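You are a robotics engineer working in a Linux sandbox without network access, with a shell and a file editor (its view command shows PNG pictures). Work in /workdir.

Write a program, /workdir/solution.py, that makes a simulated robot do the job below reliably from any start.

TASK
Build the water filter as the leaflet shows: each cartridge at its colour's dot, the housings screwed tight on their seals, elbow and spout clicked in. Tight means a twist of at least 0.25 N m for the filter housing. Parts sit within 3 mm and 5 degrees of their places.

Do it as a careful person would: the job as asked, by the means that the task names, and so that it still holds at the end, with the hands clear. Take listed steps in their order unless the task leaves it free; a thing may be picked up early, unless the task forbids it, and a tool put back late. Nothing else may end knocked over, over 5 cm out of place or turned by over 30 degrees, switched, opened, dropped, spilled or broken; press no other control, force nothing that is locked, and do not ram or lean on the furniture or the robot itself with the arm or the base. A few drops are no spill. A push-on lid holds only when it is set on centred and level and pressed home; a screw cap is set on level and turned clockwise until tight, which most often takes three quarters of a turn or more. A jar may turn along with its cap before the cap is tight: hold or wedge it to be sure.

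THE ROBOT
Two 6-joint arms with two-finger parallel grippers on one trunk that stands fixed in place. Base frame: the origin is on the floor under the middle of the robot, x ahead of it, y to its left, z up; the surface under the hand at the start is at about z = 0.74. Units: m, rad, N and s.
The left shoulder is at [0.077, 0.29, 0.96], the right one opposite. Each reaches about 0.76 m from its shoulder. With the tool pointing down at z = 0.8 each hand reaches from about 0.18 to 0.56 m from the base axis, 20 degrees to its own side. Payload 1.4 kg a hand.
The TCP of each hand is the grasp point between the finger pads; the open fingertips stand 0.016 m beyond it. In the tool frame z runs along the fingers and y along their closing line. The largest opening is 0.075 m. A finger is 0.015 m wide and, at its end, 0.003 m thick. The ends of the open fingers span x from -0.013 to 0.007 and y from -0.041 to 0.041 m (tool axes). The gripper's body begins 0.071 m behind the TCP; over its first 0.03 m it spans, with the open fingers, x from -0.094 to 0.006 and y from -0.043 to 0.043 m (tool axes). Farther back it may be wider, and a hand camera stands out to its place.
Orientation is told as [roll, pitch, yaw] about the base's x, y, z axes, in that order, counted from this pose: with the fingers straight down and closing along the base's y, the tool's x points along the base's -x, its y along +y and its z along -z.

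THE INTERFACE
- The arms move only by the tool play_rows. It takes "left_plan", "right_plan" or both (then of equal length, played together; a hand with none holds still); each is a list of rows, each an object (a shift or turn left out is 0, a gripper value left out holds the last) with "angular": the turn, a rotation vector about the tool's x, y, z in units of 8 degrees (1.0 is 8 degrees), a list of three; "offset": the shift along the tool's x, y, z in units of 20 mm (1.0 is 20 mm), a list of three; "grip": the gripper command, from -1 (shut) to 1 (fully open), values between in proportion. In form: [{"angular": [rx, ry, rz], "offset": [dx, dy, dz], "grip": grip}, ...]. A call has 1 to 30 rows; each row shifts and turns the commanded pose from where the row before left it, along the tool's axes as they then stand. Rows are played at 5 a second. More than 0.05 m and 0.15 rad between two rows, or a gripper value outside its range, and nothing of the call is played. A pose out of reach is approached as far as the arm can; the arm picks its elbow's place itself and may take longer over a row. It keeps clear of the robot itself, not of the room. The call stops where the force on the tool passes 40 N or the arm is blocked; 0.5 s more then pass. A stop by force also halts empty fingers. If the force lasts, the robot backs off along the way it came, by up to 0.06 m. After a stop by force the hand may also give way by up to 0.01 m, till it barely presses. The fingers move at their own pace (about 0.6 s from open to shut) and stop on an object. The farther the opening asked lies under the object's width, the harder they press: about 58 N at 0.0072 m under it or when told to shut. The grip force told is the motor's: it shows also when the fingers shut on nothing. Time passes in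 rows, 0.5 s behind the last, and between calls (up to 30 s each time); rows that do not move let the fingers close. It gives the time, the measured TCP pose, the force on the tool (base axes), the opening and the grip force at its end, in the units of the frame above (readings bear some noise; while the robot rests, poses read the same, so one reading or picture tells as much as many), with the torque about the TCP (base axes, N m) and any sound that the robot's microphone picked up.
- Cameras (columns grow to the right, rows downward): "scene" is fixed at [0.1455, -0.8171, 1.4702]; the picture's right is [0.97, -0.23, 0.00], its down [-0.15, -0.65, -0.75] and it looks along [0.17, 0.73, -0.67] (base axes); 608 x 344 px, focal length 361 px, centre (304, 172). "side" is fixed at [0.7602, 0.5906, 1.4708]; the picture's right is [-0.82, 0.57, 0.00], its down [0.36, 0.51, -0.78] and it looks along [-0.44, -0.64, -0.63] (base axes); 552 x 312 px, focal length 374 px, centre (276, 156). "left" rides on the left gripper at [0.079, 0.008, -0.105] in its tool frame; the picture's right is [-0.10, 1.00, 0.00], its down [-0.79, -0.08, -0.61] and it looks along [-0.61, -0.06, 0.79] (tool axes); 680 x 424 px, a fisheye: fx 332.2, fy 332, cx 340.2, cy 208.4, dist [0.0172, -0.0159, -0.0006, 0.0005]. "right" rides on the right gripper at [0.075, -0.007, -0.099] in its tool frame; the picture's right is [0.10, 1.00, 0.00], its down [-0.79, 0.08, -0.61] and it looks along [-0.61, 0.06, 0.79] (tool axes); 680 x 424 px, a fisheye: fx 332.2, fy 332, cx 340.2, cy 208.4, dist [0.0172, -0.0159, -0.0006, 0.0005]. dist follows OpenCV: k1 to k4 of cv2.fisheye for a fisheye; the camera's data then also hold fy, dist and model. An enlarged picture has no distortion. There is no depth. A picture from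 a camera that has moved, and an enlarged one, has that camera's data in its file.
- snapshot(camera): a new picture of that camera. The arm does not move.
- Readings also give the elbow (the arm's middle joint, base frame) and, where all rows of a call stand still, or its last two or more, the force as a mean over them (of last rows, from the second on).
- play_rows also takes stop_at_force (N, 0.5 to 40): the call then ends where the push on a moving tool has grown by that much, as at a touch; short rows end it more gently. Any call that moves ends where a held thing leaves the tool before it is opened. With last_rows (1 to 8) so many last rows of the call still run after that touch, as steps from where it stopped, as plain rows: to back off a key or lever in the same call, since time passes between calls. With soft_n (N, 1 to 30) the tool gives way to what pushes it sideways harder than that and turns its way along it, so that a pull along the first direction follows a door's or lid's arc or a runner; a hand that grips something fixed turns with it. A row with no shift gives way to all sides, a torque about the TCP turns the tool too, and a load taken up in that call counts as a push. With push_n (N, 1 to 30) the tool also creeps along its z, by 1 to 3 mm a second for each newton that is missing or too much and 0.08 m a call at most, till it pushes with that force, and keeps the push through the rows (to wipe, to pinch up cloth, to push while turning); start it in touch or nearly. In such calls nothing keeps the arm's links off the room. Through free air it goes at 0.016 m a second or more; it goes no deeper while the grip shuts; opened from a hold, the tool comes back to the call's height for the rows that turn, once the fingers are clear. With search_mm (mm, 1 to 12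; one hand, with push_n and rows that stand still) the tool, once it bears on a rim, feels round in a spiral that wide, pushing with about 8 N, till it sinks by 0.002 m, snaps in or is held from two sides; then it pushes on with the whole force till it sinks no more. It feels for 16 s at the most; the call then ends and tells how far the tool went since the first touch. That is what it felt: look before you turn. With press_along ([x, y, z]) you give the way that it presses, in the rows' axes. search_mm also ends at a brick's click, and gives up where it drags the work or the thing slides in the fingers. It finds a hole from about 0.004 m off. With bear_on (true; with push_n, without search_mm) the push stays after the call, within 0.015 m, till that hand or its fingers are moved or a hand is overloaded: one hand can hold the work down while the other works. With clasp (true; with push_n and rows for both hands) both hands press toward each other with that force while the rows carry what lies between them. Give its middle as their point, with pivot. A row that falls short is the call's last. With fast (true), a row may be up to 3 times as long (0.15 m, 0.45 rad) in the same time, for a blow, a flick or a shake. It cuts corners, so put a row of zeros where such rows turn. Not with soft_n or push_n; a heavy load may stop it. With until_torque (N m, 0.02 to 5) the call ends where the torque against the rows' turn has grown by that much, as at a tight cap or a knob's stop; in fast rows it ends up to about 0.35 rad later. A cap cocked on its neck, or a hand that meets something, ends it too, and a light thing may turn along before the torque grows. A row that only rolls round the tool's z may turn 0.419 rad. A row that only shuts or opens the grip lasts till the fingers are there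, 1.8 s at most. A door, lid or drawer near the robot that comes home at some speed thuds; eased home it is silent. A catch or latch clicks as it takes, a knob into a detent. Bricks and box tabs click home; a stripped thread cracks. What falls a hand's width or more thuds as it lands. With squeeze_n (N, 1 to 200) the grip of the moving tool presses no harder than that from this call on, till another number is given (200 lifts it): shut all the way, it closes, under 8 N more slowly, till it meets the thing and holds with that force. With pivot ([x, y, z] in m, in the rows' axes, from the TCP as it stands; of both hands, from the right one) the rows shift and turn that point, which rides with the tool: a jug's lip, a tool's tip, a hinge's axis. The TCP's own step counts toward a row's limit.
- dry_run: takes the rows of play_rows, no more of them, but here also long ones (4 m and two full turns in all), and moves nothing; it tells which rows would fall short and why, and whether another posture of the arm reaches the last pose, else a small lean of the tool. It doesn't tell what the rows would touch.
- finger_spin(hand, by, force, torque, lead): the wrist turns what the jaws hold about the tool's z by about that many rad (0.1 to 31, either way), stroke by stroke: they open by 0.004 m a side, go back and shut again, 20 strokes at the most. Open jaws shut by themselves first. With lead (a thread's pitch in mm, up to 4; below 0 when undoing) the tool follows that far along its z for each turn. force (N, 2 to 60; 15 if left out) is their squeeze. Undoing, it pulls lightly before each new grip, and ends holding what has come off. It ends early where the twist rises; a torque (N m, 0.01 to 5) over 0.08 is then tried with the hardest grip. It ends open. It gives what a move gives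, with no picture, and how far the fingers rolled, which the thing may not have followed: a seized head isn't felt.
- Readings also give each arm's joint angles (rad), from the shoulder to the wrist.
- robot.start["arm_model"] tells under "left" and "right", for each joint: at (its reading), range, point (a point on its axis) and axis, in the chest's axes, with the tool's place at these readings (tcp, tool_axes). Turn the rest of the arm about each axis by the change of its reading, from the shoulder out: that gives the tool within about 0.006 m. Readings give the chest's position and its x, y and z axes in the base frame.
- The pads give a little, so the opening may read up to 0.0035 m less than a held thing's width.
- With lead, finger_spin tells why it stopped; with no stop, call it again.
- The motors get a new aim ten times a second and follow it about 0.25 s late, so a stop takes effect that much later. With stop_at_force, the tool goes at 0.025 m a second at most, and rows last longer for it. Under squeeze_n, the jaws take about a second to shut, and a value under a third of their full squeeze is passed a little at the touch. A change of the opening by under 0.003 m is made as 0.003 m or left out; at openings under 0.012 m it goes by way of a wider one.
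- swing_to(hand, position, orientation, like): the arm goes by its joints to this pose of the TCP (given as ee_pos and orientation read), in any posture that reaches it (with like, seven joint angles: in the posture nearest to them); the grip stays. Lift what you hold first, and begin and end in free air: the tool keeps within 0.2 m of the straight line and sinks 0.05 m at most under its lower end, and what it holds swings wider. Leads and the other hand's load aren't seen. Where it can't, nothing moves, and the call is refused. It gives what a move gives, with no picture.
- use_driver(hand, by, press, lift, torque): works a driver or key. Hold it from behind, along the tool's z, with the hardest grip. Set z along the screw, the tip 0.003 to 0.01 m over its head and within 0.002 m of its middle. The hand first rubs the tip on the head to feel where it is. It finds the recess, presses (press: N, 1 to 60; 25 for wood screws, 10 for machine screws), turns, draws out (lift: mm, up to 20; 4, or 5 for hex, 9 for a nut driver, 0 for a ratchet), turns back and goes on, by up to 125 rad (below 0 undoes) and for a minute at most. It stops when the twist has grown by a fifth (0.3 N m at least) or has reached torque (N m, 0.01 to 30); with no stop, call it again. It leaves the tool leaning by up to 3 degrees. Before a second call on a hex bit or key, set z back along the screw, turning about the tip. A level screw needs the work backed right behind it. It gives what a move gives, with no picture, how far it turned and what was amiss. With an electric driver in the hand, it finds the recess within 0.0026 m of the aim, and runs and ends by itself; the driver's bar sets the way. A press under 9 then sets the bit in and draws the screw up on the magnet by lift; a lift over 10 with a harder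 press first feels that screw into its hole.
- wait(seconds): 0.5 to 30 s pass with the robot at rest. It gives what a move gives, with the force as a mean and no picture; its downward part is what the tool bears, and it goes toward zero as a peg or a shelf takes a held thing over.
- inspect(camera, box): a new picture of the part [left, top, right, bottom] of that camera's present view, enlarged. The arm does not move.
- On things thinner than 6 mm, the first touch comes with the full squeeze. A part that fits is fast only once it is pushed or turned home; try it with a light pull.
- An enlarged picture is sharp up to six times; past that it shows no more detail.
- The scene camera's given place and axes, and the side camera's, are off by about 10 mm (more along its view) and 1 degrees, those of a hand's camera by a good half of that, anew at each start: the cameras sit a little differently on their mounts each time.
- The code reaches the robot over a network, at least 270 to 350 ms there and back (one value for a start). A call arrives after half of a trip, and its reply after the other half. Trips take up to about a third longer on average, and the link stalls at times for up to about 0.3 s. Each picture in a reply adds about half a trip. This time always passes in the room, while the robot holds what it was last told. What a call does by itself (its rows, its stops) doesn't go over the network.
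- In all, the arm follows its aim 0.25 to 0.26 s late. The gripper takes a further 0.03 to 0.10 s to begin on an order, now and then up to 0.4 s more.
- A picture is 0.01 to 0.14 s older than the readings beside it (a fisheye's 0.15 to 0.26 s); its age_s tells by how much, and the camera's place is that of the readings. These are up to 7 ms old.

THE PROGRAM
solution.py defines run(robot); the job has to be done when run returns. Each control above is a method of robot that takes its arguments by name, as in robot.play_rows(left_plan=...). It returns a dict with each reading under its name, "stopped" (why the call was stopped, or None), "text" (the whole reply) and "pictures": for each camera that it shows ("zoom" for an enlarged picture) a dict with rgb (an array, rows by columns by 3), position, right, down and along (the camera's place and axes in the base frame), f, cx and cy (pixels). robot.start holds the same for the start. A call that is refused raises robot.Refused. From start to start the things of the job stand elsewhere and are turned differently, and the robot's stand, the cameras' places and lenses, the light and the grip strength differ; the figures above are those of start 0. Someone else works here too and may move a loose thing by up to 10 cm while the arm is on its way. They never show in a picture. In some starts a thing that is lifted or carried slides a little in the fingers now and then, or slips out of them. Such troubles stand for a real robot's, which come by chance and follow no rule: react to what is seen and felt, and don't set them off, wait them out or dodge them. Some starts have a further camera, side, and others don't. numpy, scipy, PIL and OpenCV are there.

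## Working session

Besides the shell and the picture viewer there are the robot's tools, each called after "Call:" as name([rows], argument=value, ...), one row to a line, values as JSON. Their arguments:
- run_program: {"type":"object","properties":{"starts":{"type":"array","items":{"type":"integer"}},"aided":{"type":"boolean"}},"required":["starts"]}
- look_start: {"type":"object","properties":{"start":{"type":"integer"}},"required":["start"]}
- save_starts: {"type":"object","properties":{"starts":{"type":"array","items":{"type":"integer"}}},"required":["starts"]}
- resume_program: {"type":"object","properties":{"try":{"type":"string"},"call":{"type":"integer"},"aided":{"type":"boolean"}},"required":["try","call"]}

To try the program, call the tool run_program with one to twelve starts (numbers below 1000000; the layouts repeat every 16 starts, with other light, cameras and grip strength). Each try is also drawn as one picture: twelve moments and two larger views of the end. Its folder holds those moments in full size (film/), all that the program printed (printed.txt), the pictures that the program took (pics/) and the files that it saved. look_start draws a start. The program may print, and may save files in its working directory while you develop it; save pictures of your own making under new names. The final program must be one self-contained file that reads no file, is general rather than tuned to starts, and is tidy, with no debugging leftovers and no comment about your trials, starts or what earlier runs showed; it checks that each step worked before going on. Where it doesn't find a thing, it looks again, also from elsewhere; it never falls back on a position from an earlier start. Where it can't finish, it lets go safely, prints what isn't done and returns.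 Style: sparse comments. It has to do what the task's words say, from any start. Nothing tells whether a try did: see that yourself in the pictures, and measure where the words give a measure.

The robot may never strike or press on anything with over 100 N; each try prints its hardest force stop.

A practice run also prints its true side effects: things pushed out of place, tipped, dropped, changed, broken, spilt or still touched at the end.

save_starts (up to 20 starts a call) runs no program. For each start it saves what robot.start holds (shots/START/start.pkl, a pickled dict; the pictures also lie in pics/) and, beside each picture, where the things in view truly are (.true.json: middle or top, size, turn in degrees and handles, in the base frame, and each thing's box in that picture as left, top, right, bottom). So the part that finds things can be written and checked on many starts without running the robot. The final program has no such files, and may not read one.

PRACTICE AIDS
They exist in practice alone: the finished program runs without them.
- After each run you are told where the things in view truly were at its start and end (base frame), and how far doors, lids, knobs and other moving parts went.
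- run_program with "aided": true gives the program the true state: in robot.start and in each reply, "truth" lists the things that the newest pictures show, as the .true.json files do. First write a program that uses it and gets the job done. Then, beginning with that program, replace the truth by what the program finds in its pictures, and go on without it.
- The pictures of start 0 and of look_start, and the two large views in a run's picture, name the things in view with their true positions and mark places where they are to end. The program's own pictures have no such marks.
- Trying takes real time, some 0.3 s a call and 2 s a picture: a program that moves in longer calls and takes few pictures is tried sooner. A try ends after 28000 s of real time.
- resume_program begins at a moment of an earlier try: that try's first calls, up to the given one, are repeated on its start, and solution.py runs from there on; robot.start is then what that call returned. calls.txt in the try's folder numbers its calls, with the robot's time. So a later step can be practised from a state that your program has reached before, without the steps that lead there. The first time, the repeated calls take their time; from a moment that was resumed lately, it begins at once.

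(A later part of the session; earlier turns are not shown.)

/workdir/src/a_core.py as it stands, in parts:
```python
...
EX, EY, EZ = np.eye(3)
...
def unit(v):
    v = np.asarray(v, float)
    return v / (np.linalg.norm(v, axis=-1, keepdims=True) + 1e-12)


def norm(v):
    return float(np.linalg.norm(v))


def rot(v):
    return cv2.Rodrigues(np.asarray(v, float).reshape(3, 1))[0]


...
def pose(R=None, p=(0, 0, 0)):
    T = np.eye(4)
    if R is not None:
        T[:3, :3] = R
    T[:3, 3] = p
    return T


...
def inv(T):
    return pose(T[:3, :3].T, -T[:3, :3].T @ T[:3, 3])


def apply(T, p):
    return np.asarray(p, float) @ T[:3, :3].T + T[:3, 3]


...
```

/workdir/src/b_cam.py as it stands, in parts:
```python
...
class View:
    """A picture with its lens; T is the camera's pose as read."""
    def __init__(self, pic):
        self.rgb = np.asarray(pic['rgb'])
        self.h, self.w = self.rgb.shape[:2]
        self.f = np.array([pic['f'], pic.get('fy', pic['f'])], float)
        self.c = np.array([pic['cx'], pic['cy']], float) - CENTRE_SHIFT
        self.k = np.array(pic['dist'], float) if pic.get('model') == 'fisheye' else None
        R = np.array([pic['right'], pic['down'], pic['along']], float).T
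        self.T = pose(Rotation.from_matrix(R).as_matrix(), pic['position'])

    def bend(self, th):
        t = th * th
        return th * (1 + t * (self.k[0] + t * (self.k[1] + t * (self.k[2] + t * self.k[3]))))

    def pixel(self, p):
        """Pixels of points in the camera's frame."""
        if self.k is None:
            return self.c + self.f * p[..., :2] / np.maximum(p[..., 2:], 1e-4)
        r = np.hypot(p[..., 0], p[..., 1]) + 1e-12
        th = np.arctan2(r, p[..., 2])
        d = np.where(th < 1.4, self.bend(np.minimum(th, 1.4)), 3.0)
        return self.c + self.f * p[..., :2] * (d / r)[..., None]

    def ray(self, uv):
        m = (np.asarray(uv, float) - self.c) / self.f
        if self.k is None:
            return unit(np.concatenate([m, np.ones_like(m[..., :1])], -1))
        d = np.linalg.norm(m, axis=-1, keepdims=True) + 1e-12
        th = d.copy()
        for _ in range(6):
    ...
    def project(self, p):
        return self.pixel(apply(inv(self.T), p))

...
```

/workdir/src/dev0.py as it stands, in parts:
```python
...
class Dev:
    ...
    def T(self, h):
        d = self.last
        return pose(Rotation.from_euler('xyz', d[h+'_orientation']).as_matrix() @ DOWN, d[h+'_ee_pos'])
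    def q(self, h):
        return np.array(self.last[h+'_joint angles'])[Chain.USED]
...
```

View /workdir/tmp/m.png

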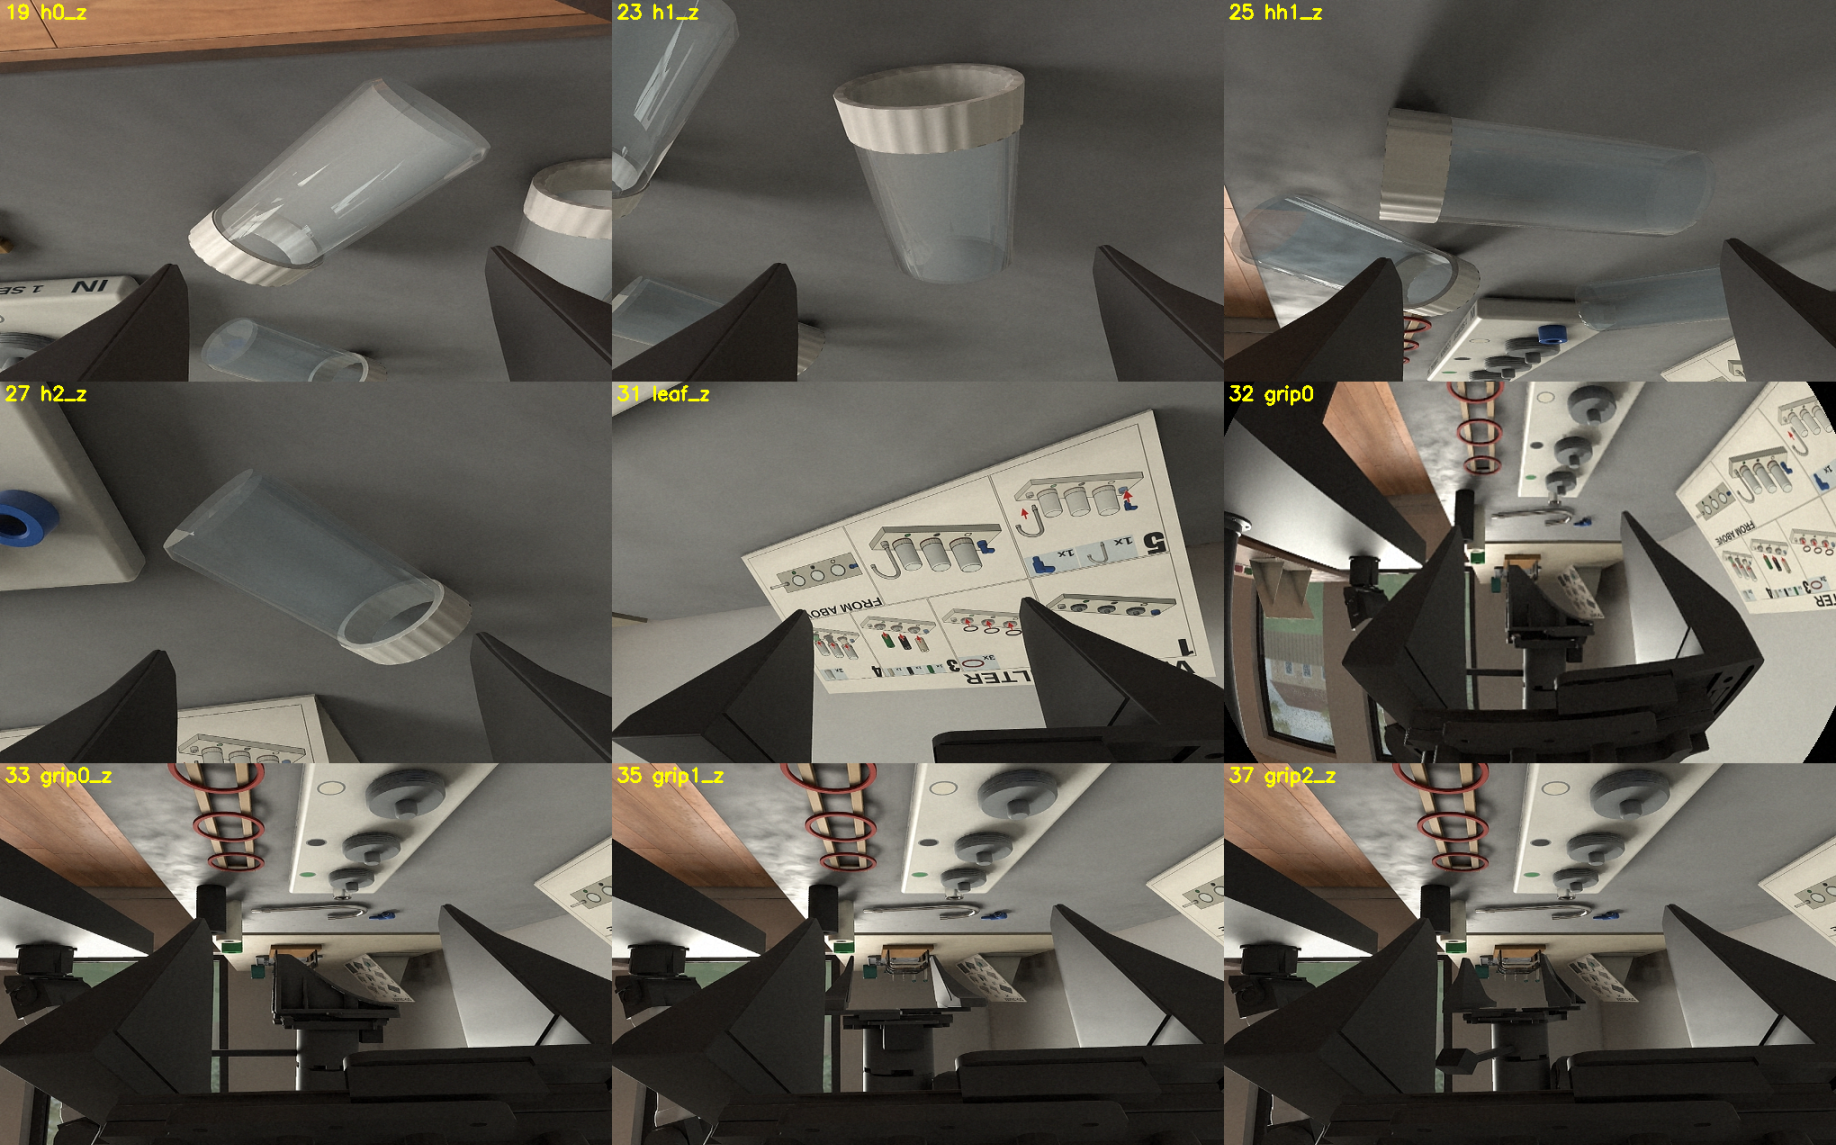

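```bash
cd /workdir; cat > tmp/g1.py <<'EOF'
exec(open('src/a_core.py').read()+open('src/b_cam.py').read())
import pickle
np.set_printoptions(precision=4,suppress=True,linewidth=200)
L=pickle.load(open('runs/005_start7/log.pkl','rb'))['log']
ims=[]
for i in (7,9,15,17):
    im=cv2.resize(L[i]['pic']['rgb'][:,:,::-1].copy(),None,fx=1.45,fy=1.45,interpolation=cv2.INTER_CUBIC)
    v=View(L[i]['pic'])
    B=pose(rot(EZ*np.radians(-88)),[0.427,-0.038,0.74])
    pts=[[x,y,z] for x in(-.175,.175) for y in(-.055,.055) for z in (0,0.03)]+[[x,0,.06] for x in(-.09,0,.09)]
    for p in v.project(apply(B,pts)): cv2.circle(im,tuple(int(a) for a in p*1.45),4,(0,0,255),-1)
    ims.append(im); print(v.f,v.c,v.T[:3,3])
cv2.imwrite('tmp/m.png',np.vstack([np.hstack(ims[:2]),np.hstack(ims[2:])]))
EOF
python3 tmp/g1.py
```

```text
[635.5 635.5] [329.  576.6] [ 0.3578 -0.1664  0.9772]
[791.5 791.5] [360.7 515.7] [ 0.2134 -0.1648  0.8526]
[639. 639.] [320.8 567.7] [0.347  0.0882 0.9771]
[793.1 793.1] [322.1 511.4] [0.2022 0.0897 0.8532]
```

View /workdir/tmp/m.png

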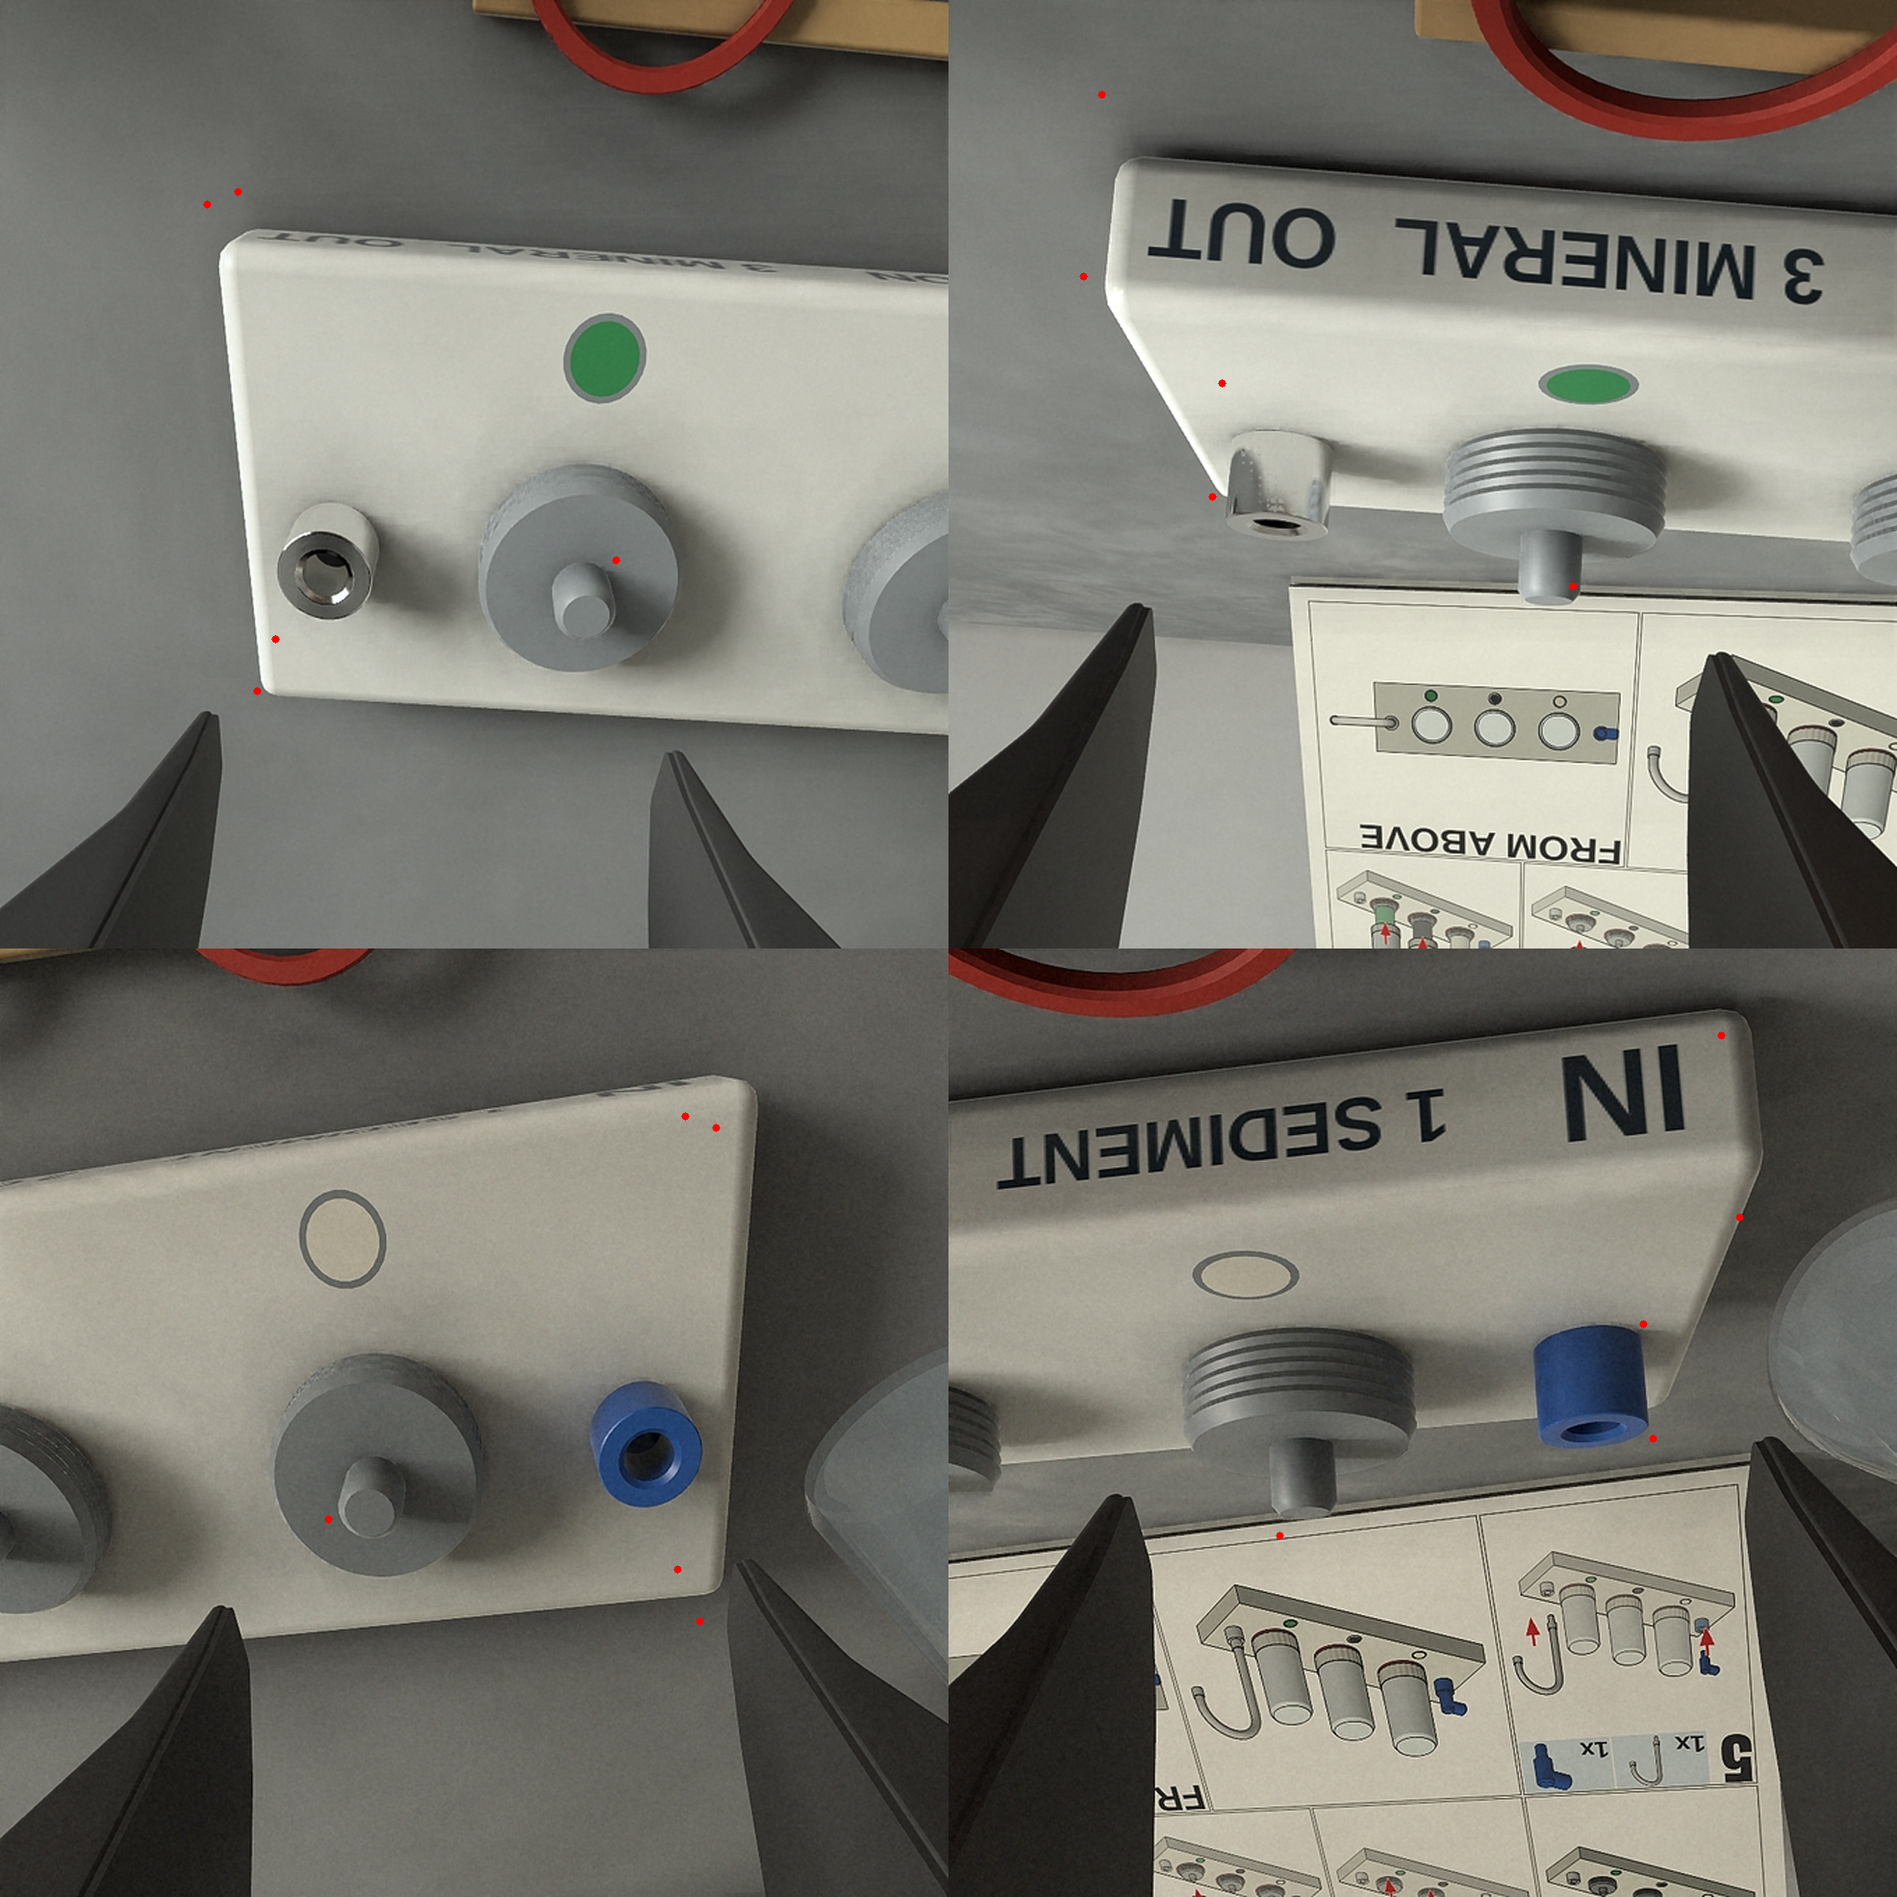

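```bash
cd /workdir; cat > src/c_edge.py <<'EOF'


# ---------------------------------------------------------------- outlines

ANY = np.zeros(3)
LIGHT = np.ones(3) / 3
DARK = -LIGHT
RED = np.array([1.0, -0.75, -0.25])
GREEN = np.array([-0.6, 1.0, -0.4])
BLUE = np.array([-0.7, -0.3, 1.0])


class Outline:
    """Edge points of a shape: place, tangent, outward way, and the tint of the inner side."""

    def __init__(self, eye):
        self.eye, self.parts, self.solids = np.asarray(eye, float), [], []

    def add(self, p, tangent, out, tint, keep=True):
        p = np.atleast_2d(p)
        cols = [np.broadcast_to(a, p.shape) for a in (p, tangent, out, tint)]
        keep = np.broadcast_to(keep, len(p))[:, None]
        group = np.full((len(p), 1), len(self.parts))
        self.parts.append(np.hstack(cols + [keep, group]))

    def circle(self, c, r, tint, n=24, axis=EZ, side=None):
        """side: 'near' or 'far' keeps the half that does or doesn't face the eye."""
        u = unit(np.cross(axis, EY if abs(axis[1]) < 0.9 else EX))
        a = (np.arange(n)[:, None] + 0.5) * 2 * np.pi / n
        out = np.cos(a) * u + np.sin(a) * np.cross(axis, u)
        p = np.asarray(c) + r * out
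        facing = np.sum(unit(self.eye - p) * out, 1)
        keep = {None: True, 'near': facing > 0.03, 'far': facing < -0.03}[side]
        tangent = np.cross(axis, out)
        self.add(p, tangent, out, tint, keep)
        return p, out, facing

    def flanks(self, a, b, r, tint, n=6):
        a, b = np.asarray(a, float), np.asarray(b, float)
        axis = unit(b - a)
        e = self.eye - a
        e = e - axis * (axis @ e)
        c = min(r / (norm(e) + 1e-9), 1.0)
        t = (np.arange(n)[:, None] + 0.5) / n
        for s in (1, -1):
            out = c * unit(e) + s * np.sqrt(1 - c * c) * np.cross(axis, unit(e))
            self.add(a + t * (b - a) + r * out, axis, out, tint, c < 1)

    def rim(self, c, r, axis, tint, n=24, inner=None):
        """The end of a cylinder, axis outward: its outline, and with inner the edge before its face."""
        axis = np.asarray(axis, float)
        seen = (self.eye - c) @ axis > 0
        p, out, facing = self.circle(c, r, tint, n, axis, 'far' if seen else 'near')
        if not seen:
            self.parts[-1][:, 6:9] = unit(out + axis)
        if inner is not None:
            self.add(p, np.cross(axis, out), out, inner, seen & (facing > 0.1))

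    def solid(self, a, b, r):
        self.solids.append((np.asarray(a, float), np.asarray(b, float), r))

    def table(self):
        rows = np.vstack(self.parts)
        for a, b, r in self.solids:
            rows[hidden(rows[:, :3], self.eye, a, b, r), 12] = 0
        return rows


def hidden(p, eye, a, b, r):
    """Whether the cylinder from a to b lies between the points and the eye."""
    length = norm(b - a)
    axis = (b - a) / length
    o, d = p - a, eye - p
    oz, dz = o @ axis, d @ axis
    o, d = o - oz[:, None] * axis, d - dz[:, None] * axis
    A, B, C = (d * d).sum(1) + 1e-12, (o * d).sum(1), (o * o).sum(1) - r * r
    root = np.sqrt(np.maximum(B * B - A * C, 0))
    dz = np.where(abs(dz) < 1e-9, 1e-9, dz)
    z0, z1 = -oz / dz, (length - oz) / dz
    lo = np.maximum(np.maximum((-B - root) / A, np.minimum(z0, z1)), 0)
    hi = np.minimum(np.minimum((-B + root) / A, np.maximum(z0, z1)), 1)
    return hi - lo > 0.004


def sample(img, uv):
    uv = np.asarray(uv, np.float32)
    flat = uv.reshape(-1, 2)
    pad = -len(flat) % 1024
    grid = np.vstack([flat, np.zeros((pad, 2), np.float32)]).reshape(-1, 1024, 2)
    got = cv2.remap(img, grid[..., 0], grid[..., 1], cv2.INTER_LINEAR, borderMode=cv2.BORDER_REPLICATE)
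    return got.reshape(-1, *img.shape[2:])[:len(flat)].reshape(uv.shape[:-1] + img.shape[2:])


def place_outline(view, X, rows):
    """Pixels and outward normals of an outline whose shape stands at X in the camera's frame."""
    p = apply(X, rows[:, :3])
    uv = view.pixel(p)
    t = unit(view.pixel(p + 1e-4 * rows[:, 3:6] @ X[:3, :3].T) - uv)
    n = np.stack([t[:, 1], -t[:, 0]], 1)
    out = view.pixel(p + 1e-4 * rows[:, 6:9] @ X[:3, :3].T) - uv
    n *= np.where((n * out).sum(1) < 0, -1, 1)[:, None]
    ok = (rows[:, 12] > 0) & (p[:, 2] > 0.02) & view.clear(uv, np.linalg.norm(p, axis=1))
    return uv, n, ok


def contrast(step, level, tint):
    """Strength of a colour step (inner minus outer), in the sense that the tint asks for."""
    plain = np.abs(tint).sum(-1) == 0
    return np.where(plain, np.sqrt((step * step).mean(-1)), (step * tint).sum(-1)) / (level + 25)


def find_edges(view, uv, n, tint, reach):
    """Shift along the normal of the best edge for each point, and its strength."""
    s = np.arange(-reach - 1.5, reach + 1.51, 0.5)
    t = np.stack([-n[:, 1], n[:, 0]], 1)
    line = uv[:, None] + s[None, :, None] * n[:, None]
    prof = sum(sample(view.soft, line + k * t[:, None]) for k in (-1.5, 0, 1.5)) / 3
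    step = prof[:, :-4] - prof[:, 4:]
    s = s[2:-2]
    level = (prof[:, :-4] + prof[:, 4:]).mean(-1) / 2
    g = contrast(step, level, tint[:, None])
    raw = g * (level + 25)
    peak = (raw[:, 1:-1] >= raw[:, :-2]) & (raw[:, 1:-1] >= raw[:, 2:])
    score = np.where(peak, np.minimum(g[:, 1:-1], 0.2) * np.exp(-0.7 * (s[1:-1] / reach) ** 2), 0)
    i = score.argmax(1) + 1
    k = np.arange(len(uv))
    a, b, c = raw[k, i - 1], raw[k, i], raw[k, i + 1]
    fine = np.clip(0.5 * (a - c) / np.minimum(a - 2 * b + c, -1e-6), -0.5, 0.5)
    return s[i] + 0.5 * fine, np.where(score[k, i - 1] > 0, g[k, i], 0)


def best_shift(view, uv, n, tint, reach, blur):
    """The shift in the picture that lays an outline on the most edges, and its score."""
    gx, gy, level = view.slopes(blur)
    s = np.arange(-reach, reach + 1e-6, blur)
    grid = np.stack(np.meshgrid(s, s), -1).reshape(-1, 2)
    at = uv[None] + grid[:, None]
    step = -(sample(gx, at) * n[:, :1] + sample(gy, at) * n[:, 1:])
    g = np.clip(contrast(step, sample(level, at), tint), -0.05, 0.15).mean(1) / 0.15
    g = g * (1 - 0.2 * (grid ** 2).sum(1) / reach ** 2)
    return grid[g.argmax()], float(g.max())


class Fit:
    """Parameters x that lay outlines on pictures.

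    terms: (view, outline for an eye, the shape's pose in the camera's frame for x);
    spread: the prior deviation of each parameter from zero.
    """

    def __init__(self, terms, spread, x=None):
        self.terms, self.spread = terms, np.asarray(spread, float)
        self.x = np.zeros(len(self.spread)) if x is None else np.array(x, float)
        self.info = np.zeros((len(self.x),) * 2)
        self.share, self.count = 0.0, 0

    def outlines(self):
        for view, shape, place in self.terms:
            X = place(self.x)
            rows = shape(inv(X)[:3, 3])
            uv, n, ok = place_outline(view, X, rows)
            yield view, place, rows[ok], uv[ok], n[ok]

    def solve(self, marks, scale):
        def misses(x):
            return np.concatenate([((v.pixel(apply(place(x), p)) - uv) * n).sum(1)
                                   for v, place, p, uv, n, _ in marks])
        weight = np.concatenate([m[-1] for m in marks])
        r = misses(self.x)
        h = np.minimum(self.spread, 0.01) * 0.01
        J = np.stack([(misses(self.x + d) - r) / d.sum() for d in np.diag(h)], 1)
        dx = np.zeros_like(self.x)
        for s in scale * np.array([2.0, 1.5, 1.0, 1.0, 1.0, 1.0]):
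            w = weight / (1 + ((r + J @ dx) / s) ** 2) ** 2 / (3 * s) ** 2
            self.info = J.T @ (J * w[:, None])
            dx = -np.linalg.solve(self.info + np.diag(self.spread ** -2), J.T @ (w * r) + self.x / self.spread ** 2)
        self.x = self.x + dx
        return r + J @ dx, weight

    def coarse(self, reach, blur=2.0):
        marks, scores = [], []
        for view, place, rows, uv, n in self.outlines():
            if len(rows) < 8:
                continue
            d, score = best_shift(view, uv, n, rows[:, 9:12], reach * view.zoom, blur * view.zoom)
            marks.append((view, place, rows[:, :3], uv + d, n, np.ones(len(rows))))
            scores.append(score)
        if marks:
            self.solve(marks, 3.0)
        return float(np.mean(scores)) if scores else 0.0

    def refine(self, reaches=(6, 4, 3, 2, 2)):
        for reach in reaches:
            marks = []
            for view, place, rows, uv, n in self.outlines():
                if len(rows) < 4:
                    continue
                d, g = find_edges(view, uv, n, rows[:, 9:12], reach * view.zoom ** 0.5)
                marks.append((view, place, rows[:, :3], uv + d[:, None] * n, n, np.clip(g / 0.06 - 0.3, 0, 1)))
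            if not marks:
                self.share, self.count = 0.0, 0
                return self
            r, weight = self.solve(marks, max(0.3 * reach, 0.7))
        self.count = len(r)
        self.share = float(np.mean(np.minimum(2 * weight, 1) * (np.abs(r) < 1.2)))
        return self


def nudge(x):
    """A pose from a shift and a rotation vector."""
    return pose(rot(x[3:6]), x[:3])
EOF
python3 - <<'EOF'
s=open('/workdir/src/b_cam.py').read()
s=s.replace("""pic['position'])
""","""pic['position'])
        self.zoom = max(1.0, self.f[0] / 332) if self.k is None else 1.0
        self.soft = cv2.GaussianBlur(self.rgb.astype(np.float32), (0, 0), 0.7)
        self.blocked = np.full((self.h, self.w), 9.0, np.float32)
        self.cache = {}

    def slopes(self, blur):
        if blur not in self.cache:
            img = cv2.GaussianBlur(self.soft, (0, 0), blur)
            gx, gy = (cv2.Sobel(img, cv2.CV_32F, a, 1 - a, scale=blur / 4) for a in (1, 0))
            self.cache[blur] = gx, gy, img.mean(2)
        return self.cache[blur]

    def clear(self, uv, depth):
        \"\"\"Whether points lie in the picture and nothing known stands before them.\"\"\"
        u, v = np.round(uv[..., 0]).astype(int), np.round(uv[..., 1]).astype(int)
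        ok = (u > 2) & (v > 2) & (u < self.w - 3) & (v < self.h - 3)
        if self.k is not None:
            ok &= np.linalg.norm(uv - self.c, axis=-1) < 1.06 * self.f[0]
        return ok & (depth < self.blocked[np.clip(v, 0, self.h - 1), np.clip(u, 0, self.w - 1)])
""")
open('/workdir/src/b_cam.py','w').write(s)
EOF
cat > tmp/lib.py <<'EOF'
import pickle,glob,json,time,sys
exec(''.join(open('/workdir/src/'+f).read() for f in ['a_core.py','b_cam.py','c_edge.py']))
np.set_printoptions(precision=4,suppress=True,linewidth=200)
def draw(fit,sc=1.0,ims=None):
    out=[]
    for k,(view,place,rows,uv,n) in enumerate(fit.outlines()):
        im=cv2.resize(view.rgb[:,:,::-1].copy(),None,fx=sc,fy=sc,interpolation=cv2.INTER_CUBIC) if ims is None else ims[k]
        if len(rows):
          d,g=find_edges(view,uv,n,rows[:,9:12],2*view.zoom**.5)
          for p,dd,gg in zip(uv,d,g):
            cv2.circle(im,tuple(int(round(((a+.5)*sc-.5)*4)) for a in p),5,(0,255,0) if abs(dd)<1.2 and gg>0.03 else (0,0,255),-1,cv2.LINE_AA,2)
        out.append(im)
    return out
def mont(ims,cols=2,name='tmp/m.png',sc=1):
    h=max(i.shape[0] for i in ims); w=max(i.shape[1] for i in ims)
    ims=[cv2.copyMakeBorder(i,0,h-i.shape[0],0,w-i.shape[1],0) for i in ims]
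    while len(ims)%cols: ims.append(ims[0]*0)
    m=np.vstack([np.hstack(ims[i:i+cols]) for i in range(0,len(ims),cols)])
    cv2.imwrite(name,cv2.resize(m,None,fx=sc,fy=sc,interpolation=cv2.INTER_AREA))
EOF
cat > tmp/g2.py <<'EOF'
exec(open('tmp/lib.py').read())
G=dict(hx=.175,hy=.055,H=.03,rho=.004,pitch=.09,by=.008,br=.0235,bz=.044,pr=.0065,px=.155,por=.011,poz=.048,dy=-.038,dr=.009,hole=.0062)
def base_shape(eye,G=G):
    o=Outline(eye); H=G['H']; rho=G['rho']
    half=np.array([G['hx'],G['hy'],H/2]); c=np.array([0,0,H/2]); e=eye-c
    for a,n in ((0,24),(1,8)):
        b=1-a
        for sb in (1,-1):
            for sz in (1,-1):
                p=np.zeros((n,3)); p[:,a]=np.linspace(-1,1,n)*(half[a]-0.012); p[:,b]=sb*(half[b]-rho); p[:,2]=sz*(half[2]-rho)
                ax=np.eye(3)[a]; v=e-p[0]; v[a]=0; k=rho/norm(v)
                outs=[k*unit(v)+s*np.sqrt(1-k*k)*np.cross(ax,unit(v)) for s in (1,-1)]
                out=max(outs,key=lambda q:min(q[b]*sb,q[2]*sz))
                o.add(p+c+rho*out,ax,out,LIGHT,min(out[b]*sb,out[2]*sz)>=0)
    for i in (-1,0,1):
        x=i*G['pitch']; y=G['by']
        o.circle([x,G['dy'],H],G['dr'],DARK,14)
        o.rim(np.array([x,y,G['bz']]),G['br'],EZ,ANY,28)
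        o.flanks([x,y,H],[x,y,G['bz']],G['br'],DARK,3)
        o.rim(np.array([x,y,H]),G['br'],-EZ,DARK,28)
        o.flanks([x,y,G['bz']],[x,y,.058],G['pr'],ANY,3)
        o.solid([x,y,H],[x,y,G['bz']],G['br']-.0003); o.solid([x,y,H],[x,y,.06],G['pr']-.0003)
    for s,tint in ((-1,BLUE),(1,ANY)):
        x=s*G['px']; y=G['by']
        o.rim(np.array([x,y,G['poz']]),G['por'],EZ,tint,20,inner=ANY)
        o.flanks([x,y,H],[x,y,G['poz']],G['por'],tint,4)
        o.rim(np.array([x,y,H]),G['por'],-EZ,tint,20)
        o.solid([x,y,H],[x,y,G['poz']],G['por']-.0003)
    return o.table()
if __name__=='__main__':
  L=pickle.load(open('runs/005_start7/log.pkl','rb'))['log']
  B=pose(rot(EZ*np.radians(-88)),[0.427,-0.038,0.74])
  ims=[]
  for i in (7,9,15,17):
    v=View(L[i]['pic']); X0=inv(v.T)@B
    f=Fit([(v,base_shape,lambda x,X0=X0:nudge(x)@X0)],[.008]*3+[.06]*3)
    print(f.coarse(30,3)); f.refine((10,8,6,4,3,2,2)); print(f.x,f.share)
    ims+=draw(f,1.2)
  mont(ims)
EOF
python3 tmp/g2.py
```

```text
0.6426844241959422
[ 0.0016  0.0005  0.0068 -0.0091 -0.0103 -0.0038] 0.3979981879561398
0.590134466655865
[-0.0023  0.0015  0.001  -0.0038 -0.007  -0.0059] 0.33111692478907473
0.7219613170845883
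[ 0.0045 -0.0029 -0.0047  0.0175 -0.0011  0.023 ] 0.4112534955025981
0.7049478809563049
[ 0.0028 -0.0056 -0.      0.0072 -0.0013  0.0158] 0.37321326474343025
```

View /workdir/tmp/m.png

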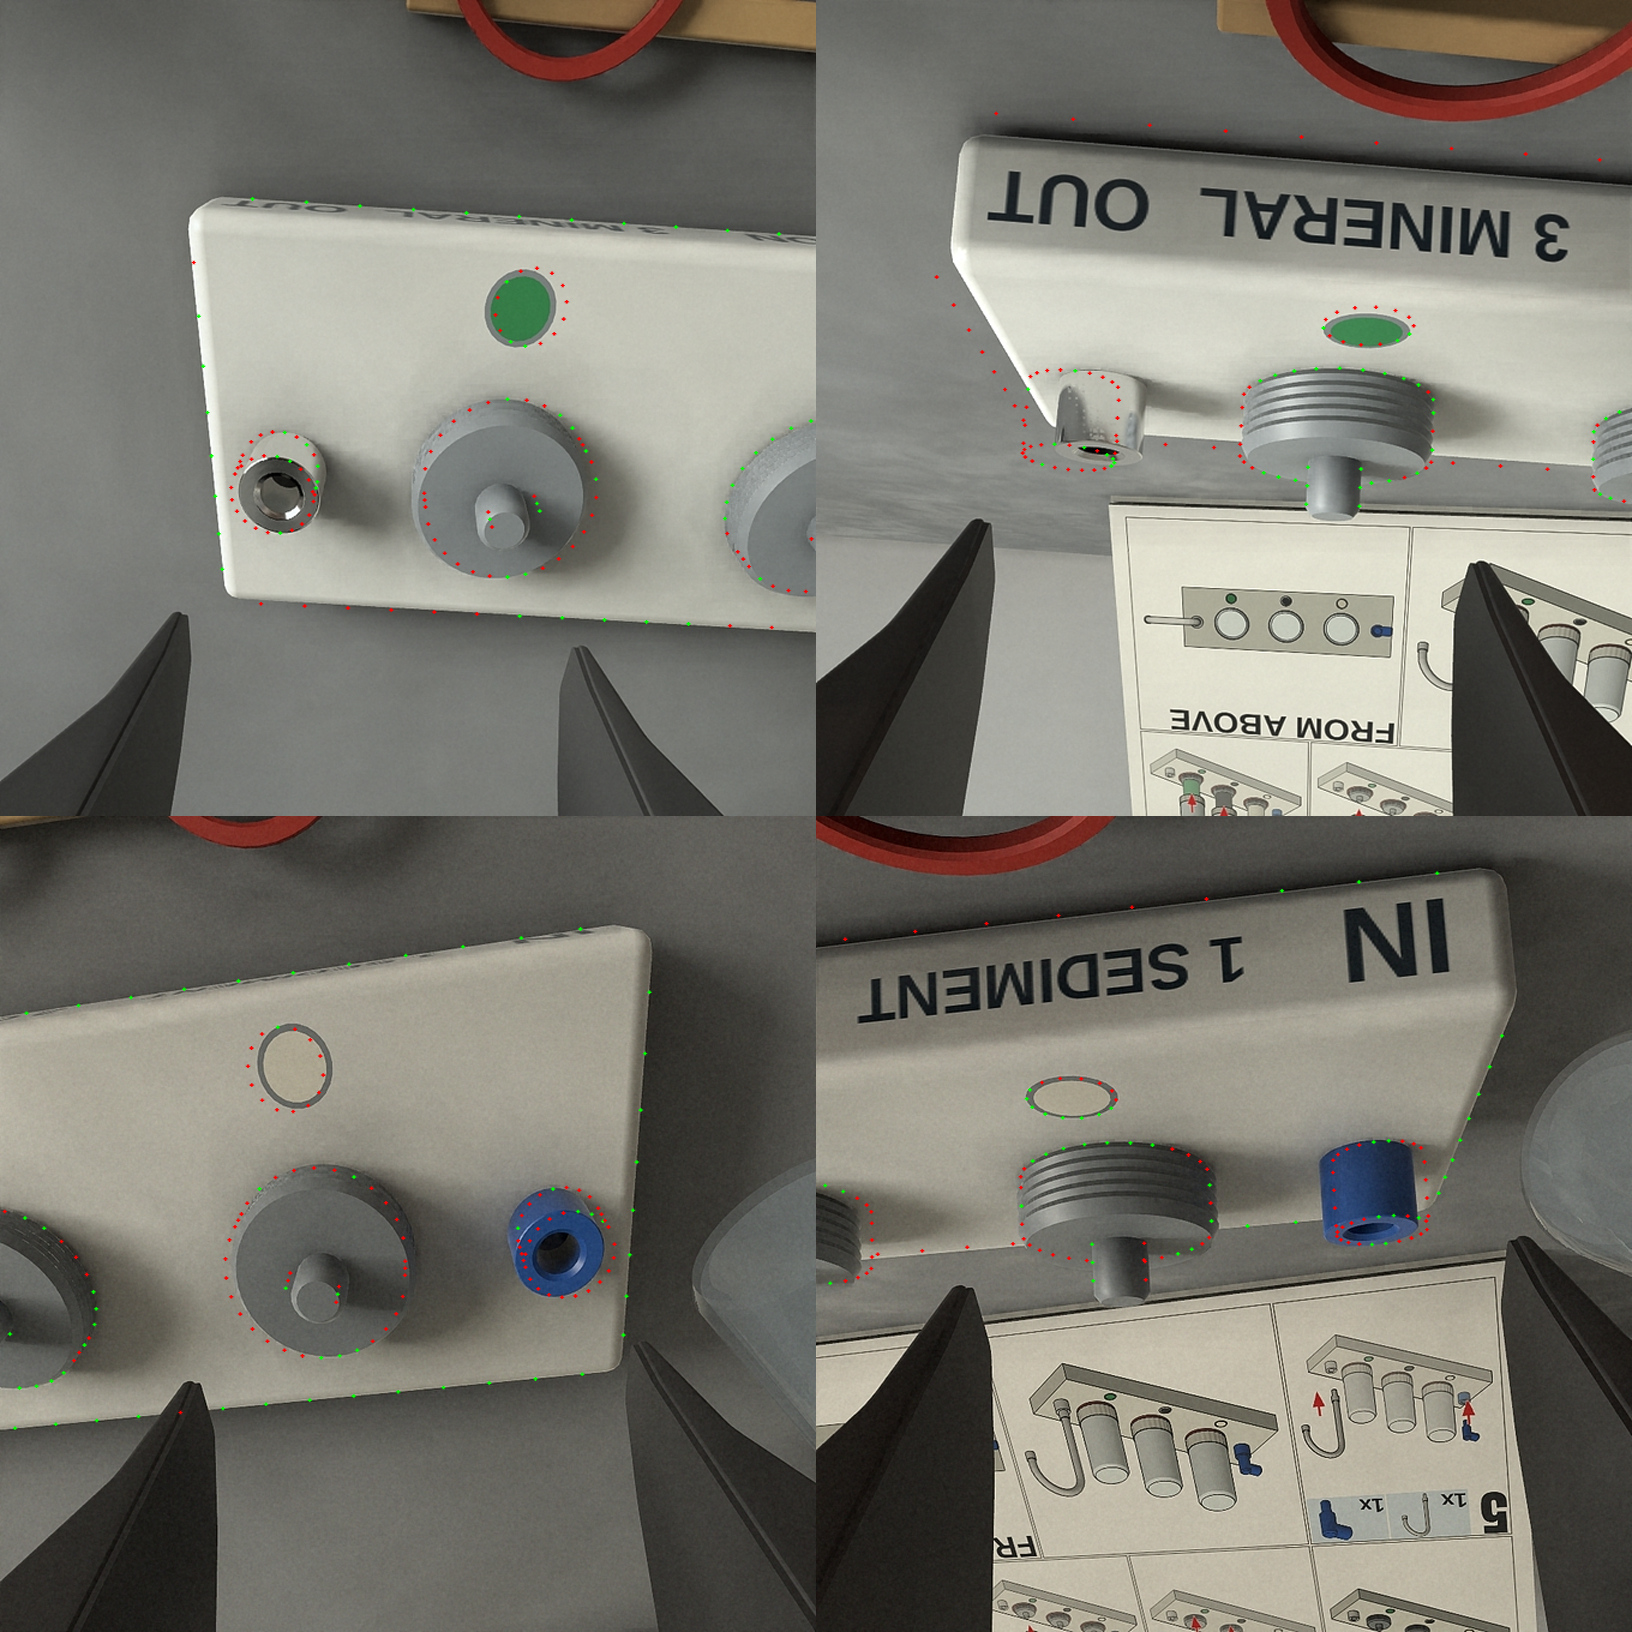

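```bash
cd /workdir; cat > tmp/geo.py <<'EOF'
def geofit(views, Xs, shape, G, keys, reaches=(8,6,5,4,3,2,2,2), prior=None):
    """joint fit of geometry keys and per-view poses"""
    G=dict(G); Xs=list(Xs); G0=dict(G)
    for reach in reaches:
        K=len(keys); S=np.zeros((K,K)); g=np.zeros(K); store=[]; tot=[]
        for v,X in zip(views,Xs):
            eye=inv(X)[:3,3]; rows=shape(eye,G); uv,n,ok=place_outline(v,X,rows)
            d,st=find_edges(v,uv[ok],n[ok],rows[ok,9:12],reach*v.zoom**.5)
            n=n[ok]; uv=uv[ok]; r=-d
            w=np.clip(st/0.06-.3,0,1)/(1+(r/max(.4*reach,.7))**2)**2
            Jp=np.stack([((v.pixel(apply(nudge(e)@X,rows[ok,:3]))-uv)*n).sum(1)/1e-5 for e in np.eye(6)*1e-5],1)
            Jg=np.stack([((v.pixel(apply(X,shape(eye,{**G,k:G[k]+1e-5})[ok,:3]))-uv)*n).sum(1)/1e-5 for k in keys],1)
            A=Jp.T@(Jp*w[:,None])+np.diag(np.array([.003]*3+[.02]*3)**-2.0); Bm=Jp.T@(Jg*w[:,None]); a=Jp.T@(w*r)
            Ai=np.linalg.inv(A)
            S+=Jg.T@(Jg*w[:,None])-Bm.T@Ai@Bm; g+=Jg.T@(w*r)-Bm.T@Ai@a
            store.append((Ai,Bm,a)); tot.append(np.mean((abs(r)<.8)&(st>.03)))
        dg=-np.linalg.solve(S+np.eye(K)/.001**2,g)
        for k,x in zip(keys,dg): G[k]+=x
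        Xs=[nudge(-Ai@(a+Bm@dg))@X for X,(Ai,Bm,a) in zip(Xs,store)]
    print(round(np.mean(tot),3),{k:round(G[k]*1000,2) for k in G})
    return G,Xs
EOF
cat > tmp/g3.py <<'EOF'
__name__='x'
exec(open('tmp/g2.py').read()); exec(open('tmp/geo.py').read())
G.update(pitch=.092,px=.153)
L=pickle.load(open('runs/005_start7/log.pkl','rb'))['log']
B=pose(rot(EZ*np.radians(-88)),[0.427,-0.038,0.74])
pics=[L[i]['pic'] for i in (7,9,15,17,6,8,14,16)]+[l['pic'] for l in pickle.load(open('runs/004_start7/log.pkl','rb'))['log'] if l['tag']=='base']
views=[View(p) for p in pics]; Xs=[]
for v in views:
    m=(cv2.GaussianBlur(v.rgb.mean(2),(0,0),2)<62).astype(np.uint8); m=cv2.morphologyEx(m,cv2.MORPH_OPEN,np.ones((9,9)))
    n,lab=cv2.connectedComponents(m); m=np.isin(lab,[a for a in set(lab[-5]) if a]).astype(np.uint8)
    v.blocked[cv2.dilate(m,np.ones((9,9)))>0]=0
    X0=inv(v.T)@B
    f=Fit([(v,base_shape,lambda x,X0=X0:nudge(x)@X0)],[.008]*3+[.06]*3)
    f.coarse(30,3); f.refine((10,8,6,4)); Xs.append(nudge(f.x)@X0)
keys=[k for k in G if k not in('hx','hole')]
for it in range(3):
    G,Xs=geofit(views,Xs,base_shape,G,keys,(6,5,4,3,2,2) if it<2 else (2,2,2,2))
ims=[]
for v,X in list(zip(views,Xs))[:4]+list(zip(views,Xs))[10:12]:
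    ims+=draw(Fit([(v,lambda e:base_shape(e,G),lambda x,X=X:X)],[1]),1.0)
mont(ims,3,sc=.95)
EOF
python3 tmp/g3.py
```

```text
0.752 {'hx': 175.0, 'hy': np.float64(55.0), 'H': np.float64(27.63), 'rho': np.float64(5.18), 'pitch': np.float64(92.13), 'by': np.float64(8.11), 'br': np.float64(23.7), 'bz': np.float64(41.8), 'pr': np.float64(6.76), 'px': np.float64(152.02), 'por': np.float64(10.71), 'poz': np.float64(45.39), 'dy': np.float64(-37.75), 'dr': np.float64(8.48), 'hole': 6.2}
0.752 {'hx': 175.0, 'hy': np.float64(55.01), 'H': np.float64(27.54), 'rho': np.float64(5.15), 'pitch': np.float64(92.14), 'by': np.float64(8.13), 'br': np.float64(23.7), 'bz': np.float64(41.71), 'pr': np.float64(6.76), 'px': np.float64(152.02), 'por': np.float64(10.71), 'poz': np.float64(45.29), 'dy': np.float64(-37.72), 'dr': np.float64(8.46), 'hole': 6.2}
0.749 {'hx': 175.0, 'hy': np.float64(54.99), 'H': np.float64(27.48), 'rho': np.float64(5.25), 'pitch': np.float64(92.11), 'by': np.float64(8.21), 'br': np.float64(23.73), 'bz': np.float64(41.5), 'pr': np.float64(6.79), 'px': np.float64(151.99), 'por': np.float64(10.72), 'poz': np.float64(45.17), 'dy': np.float64(-37.59), 'dr': np.float64(8.38), 'hole': 6.2}
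```

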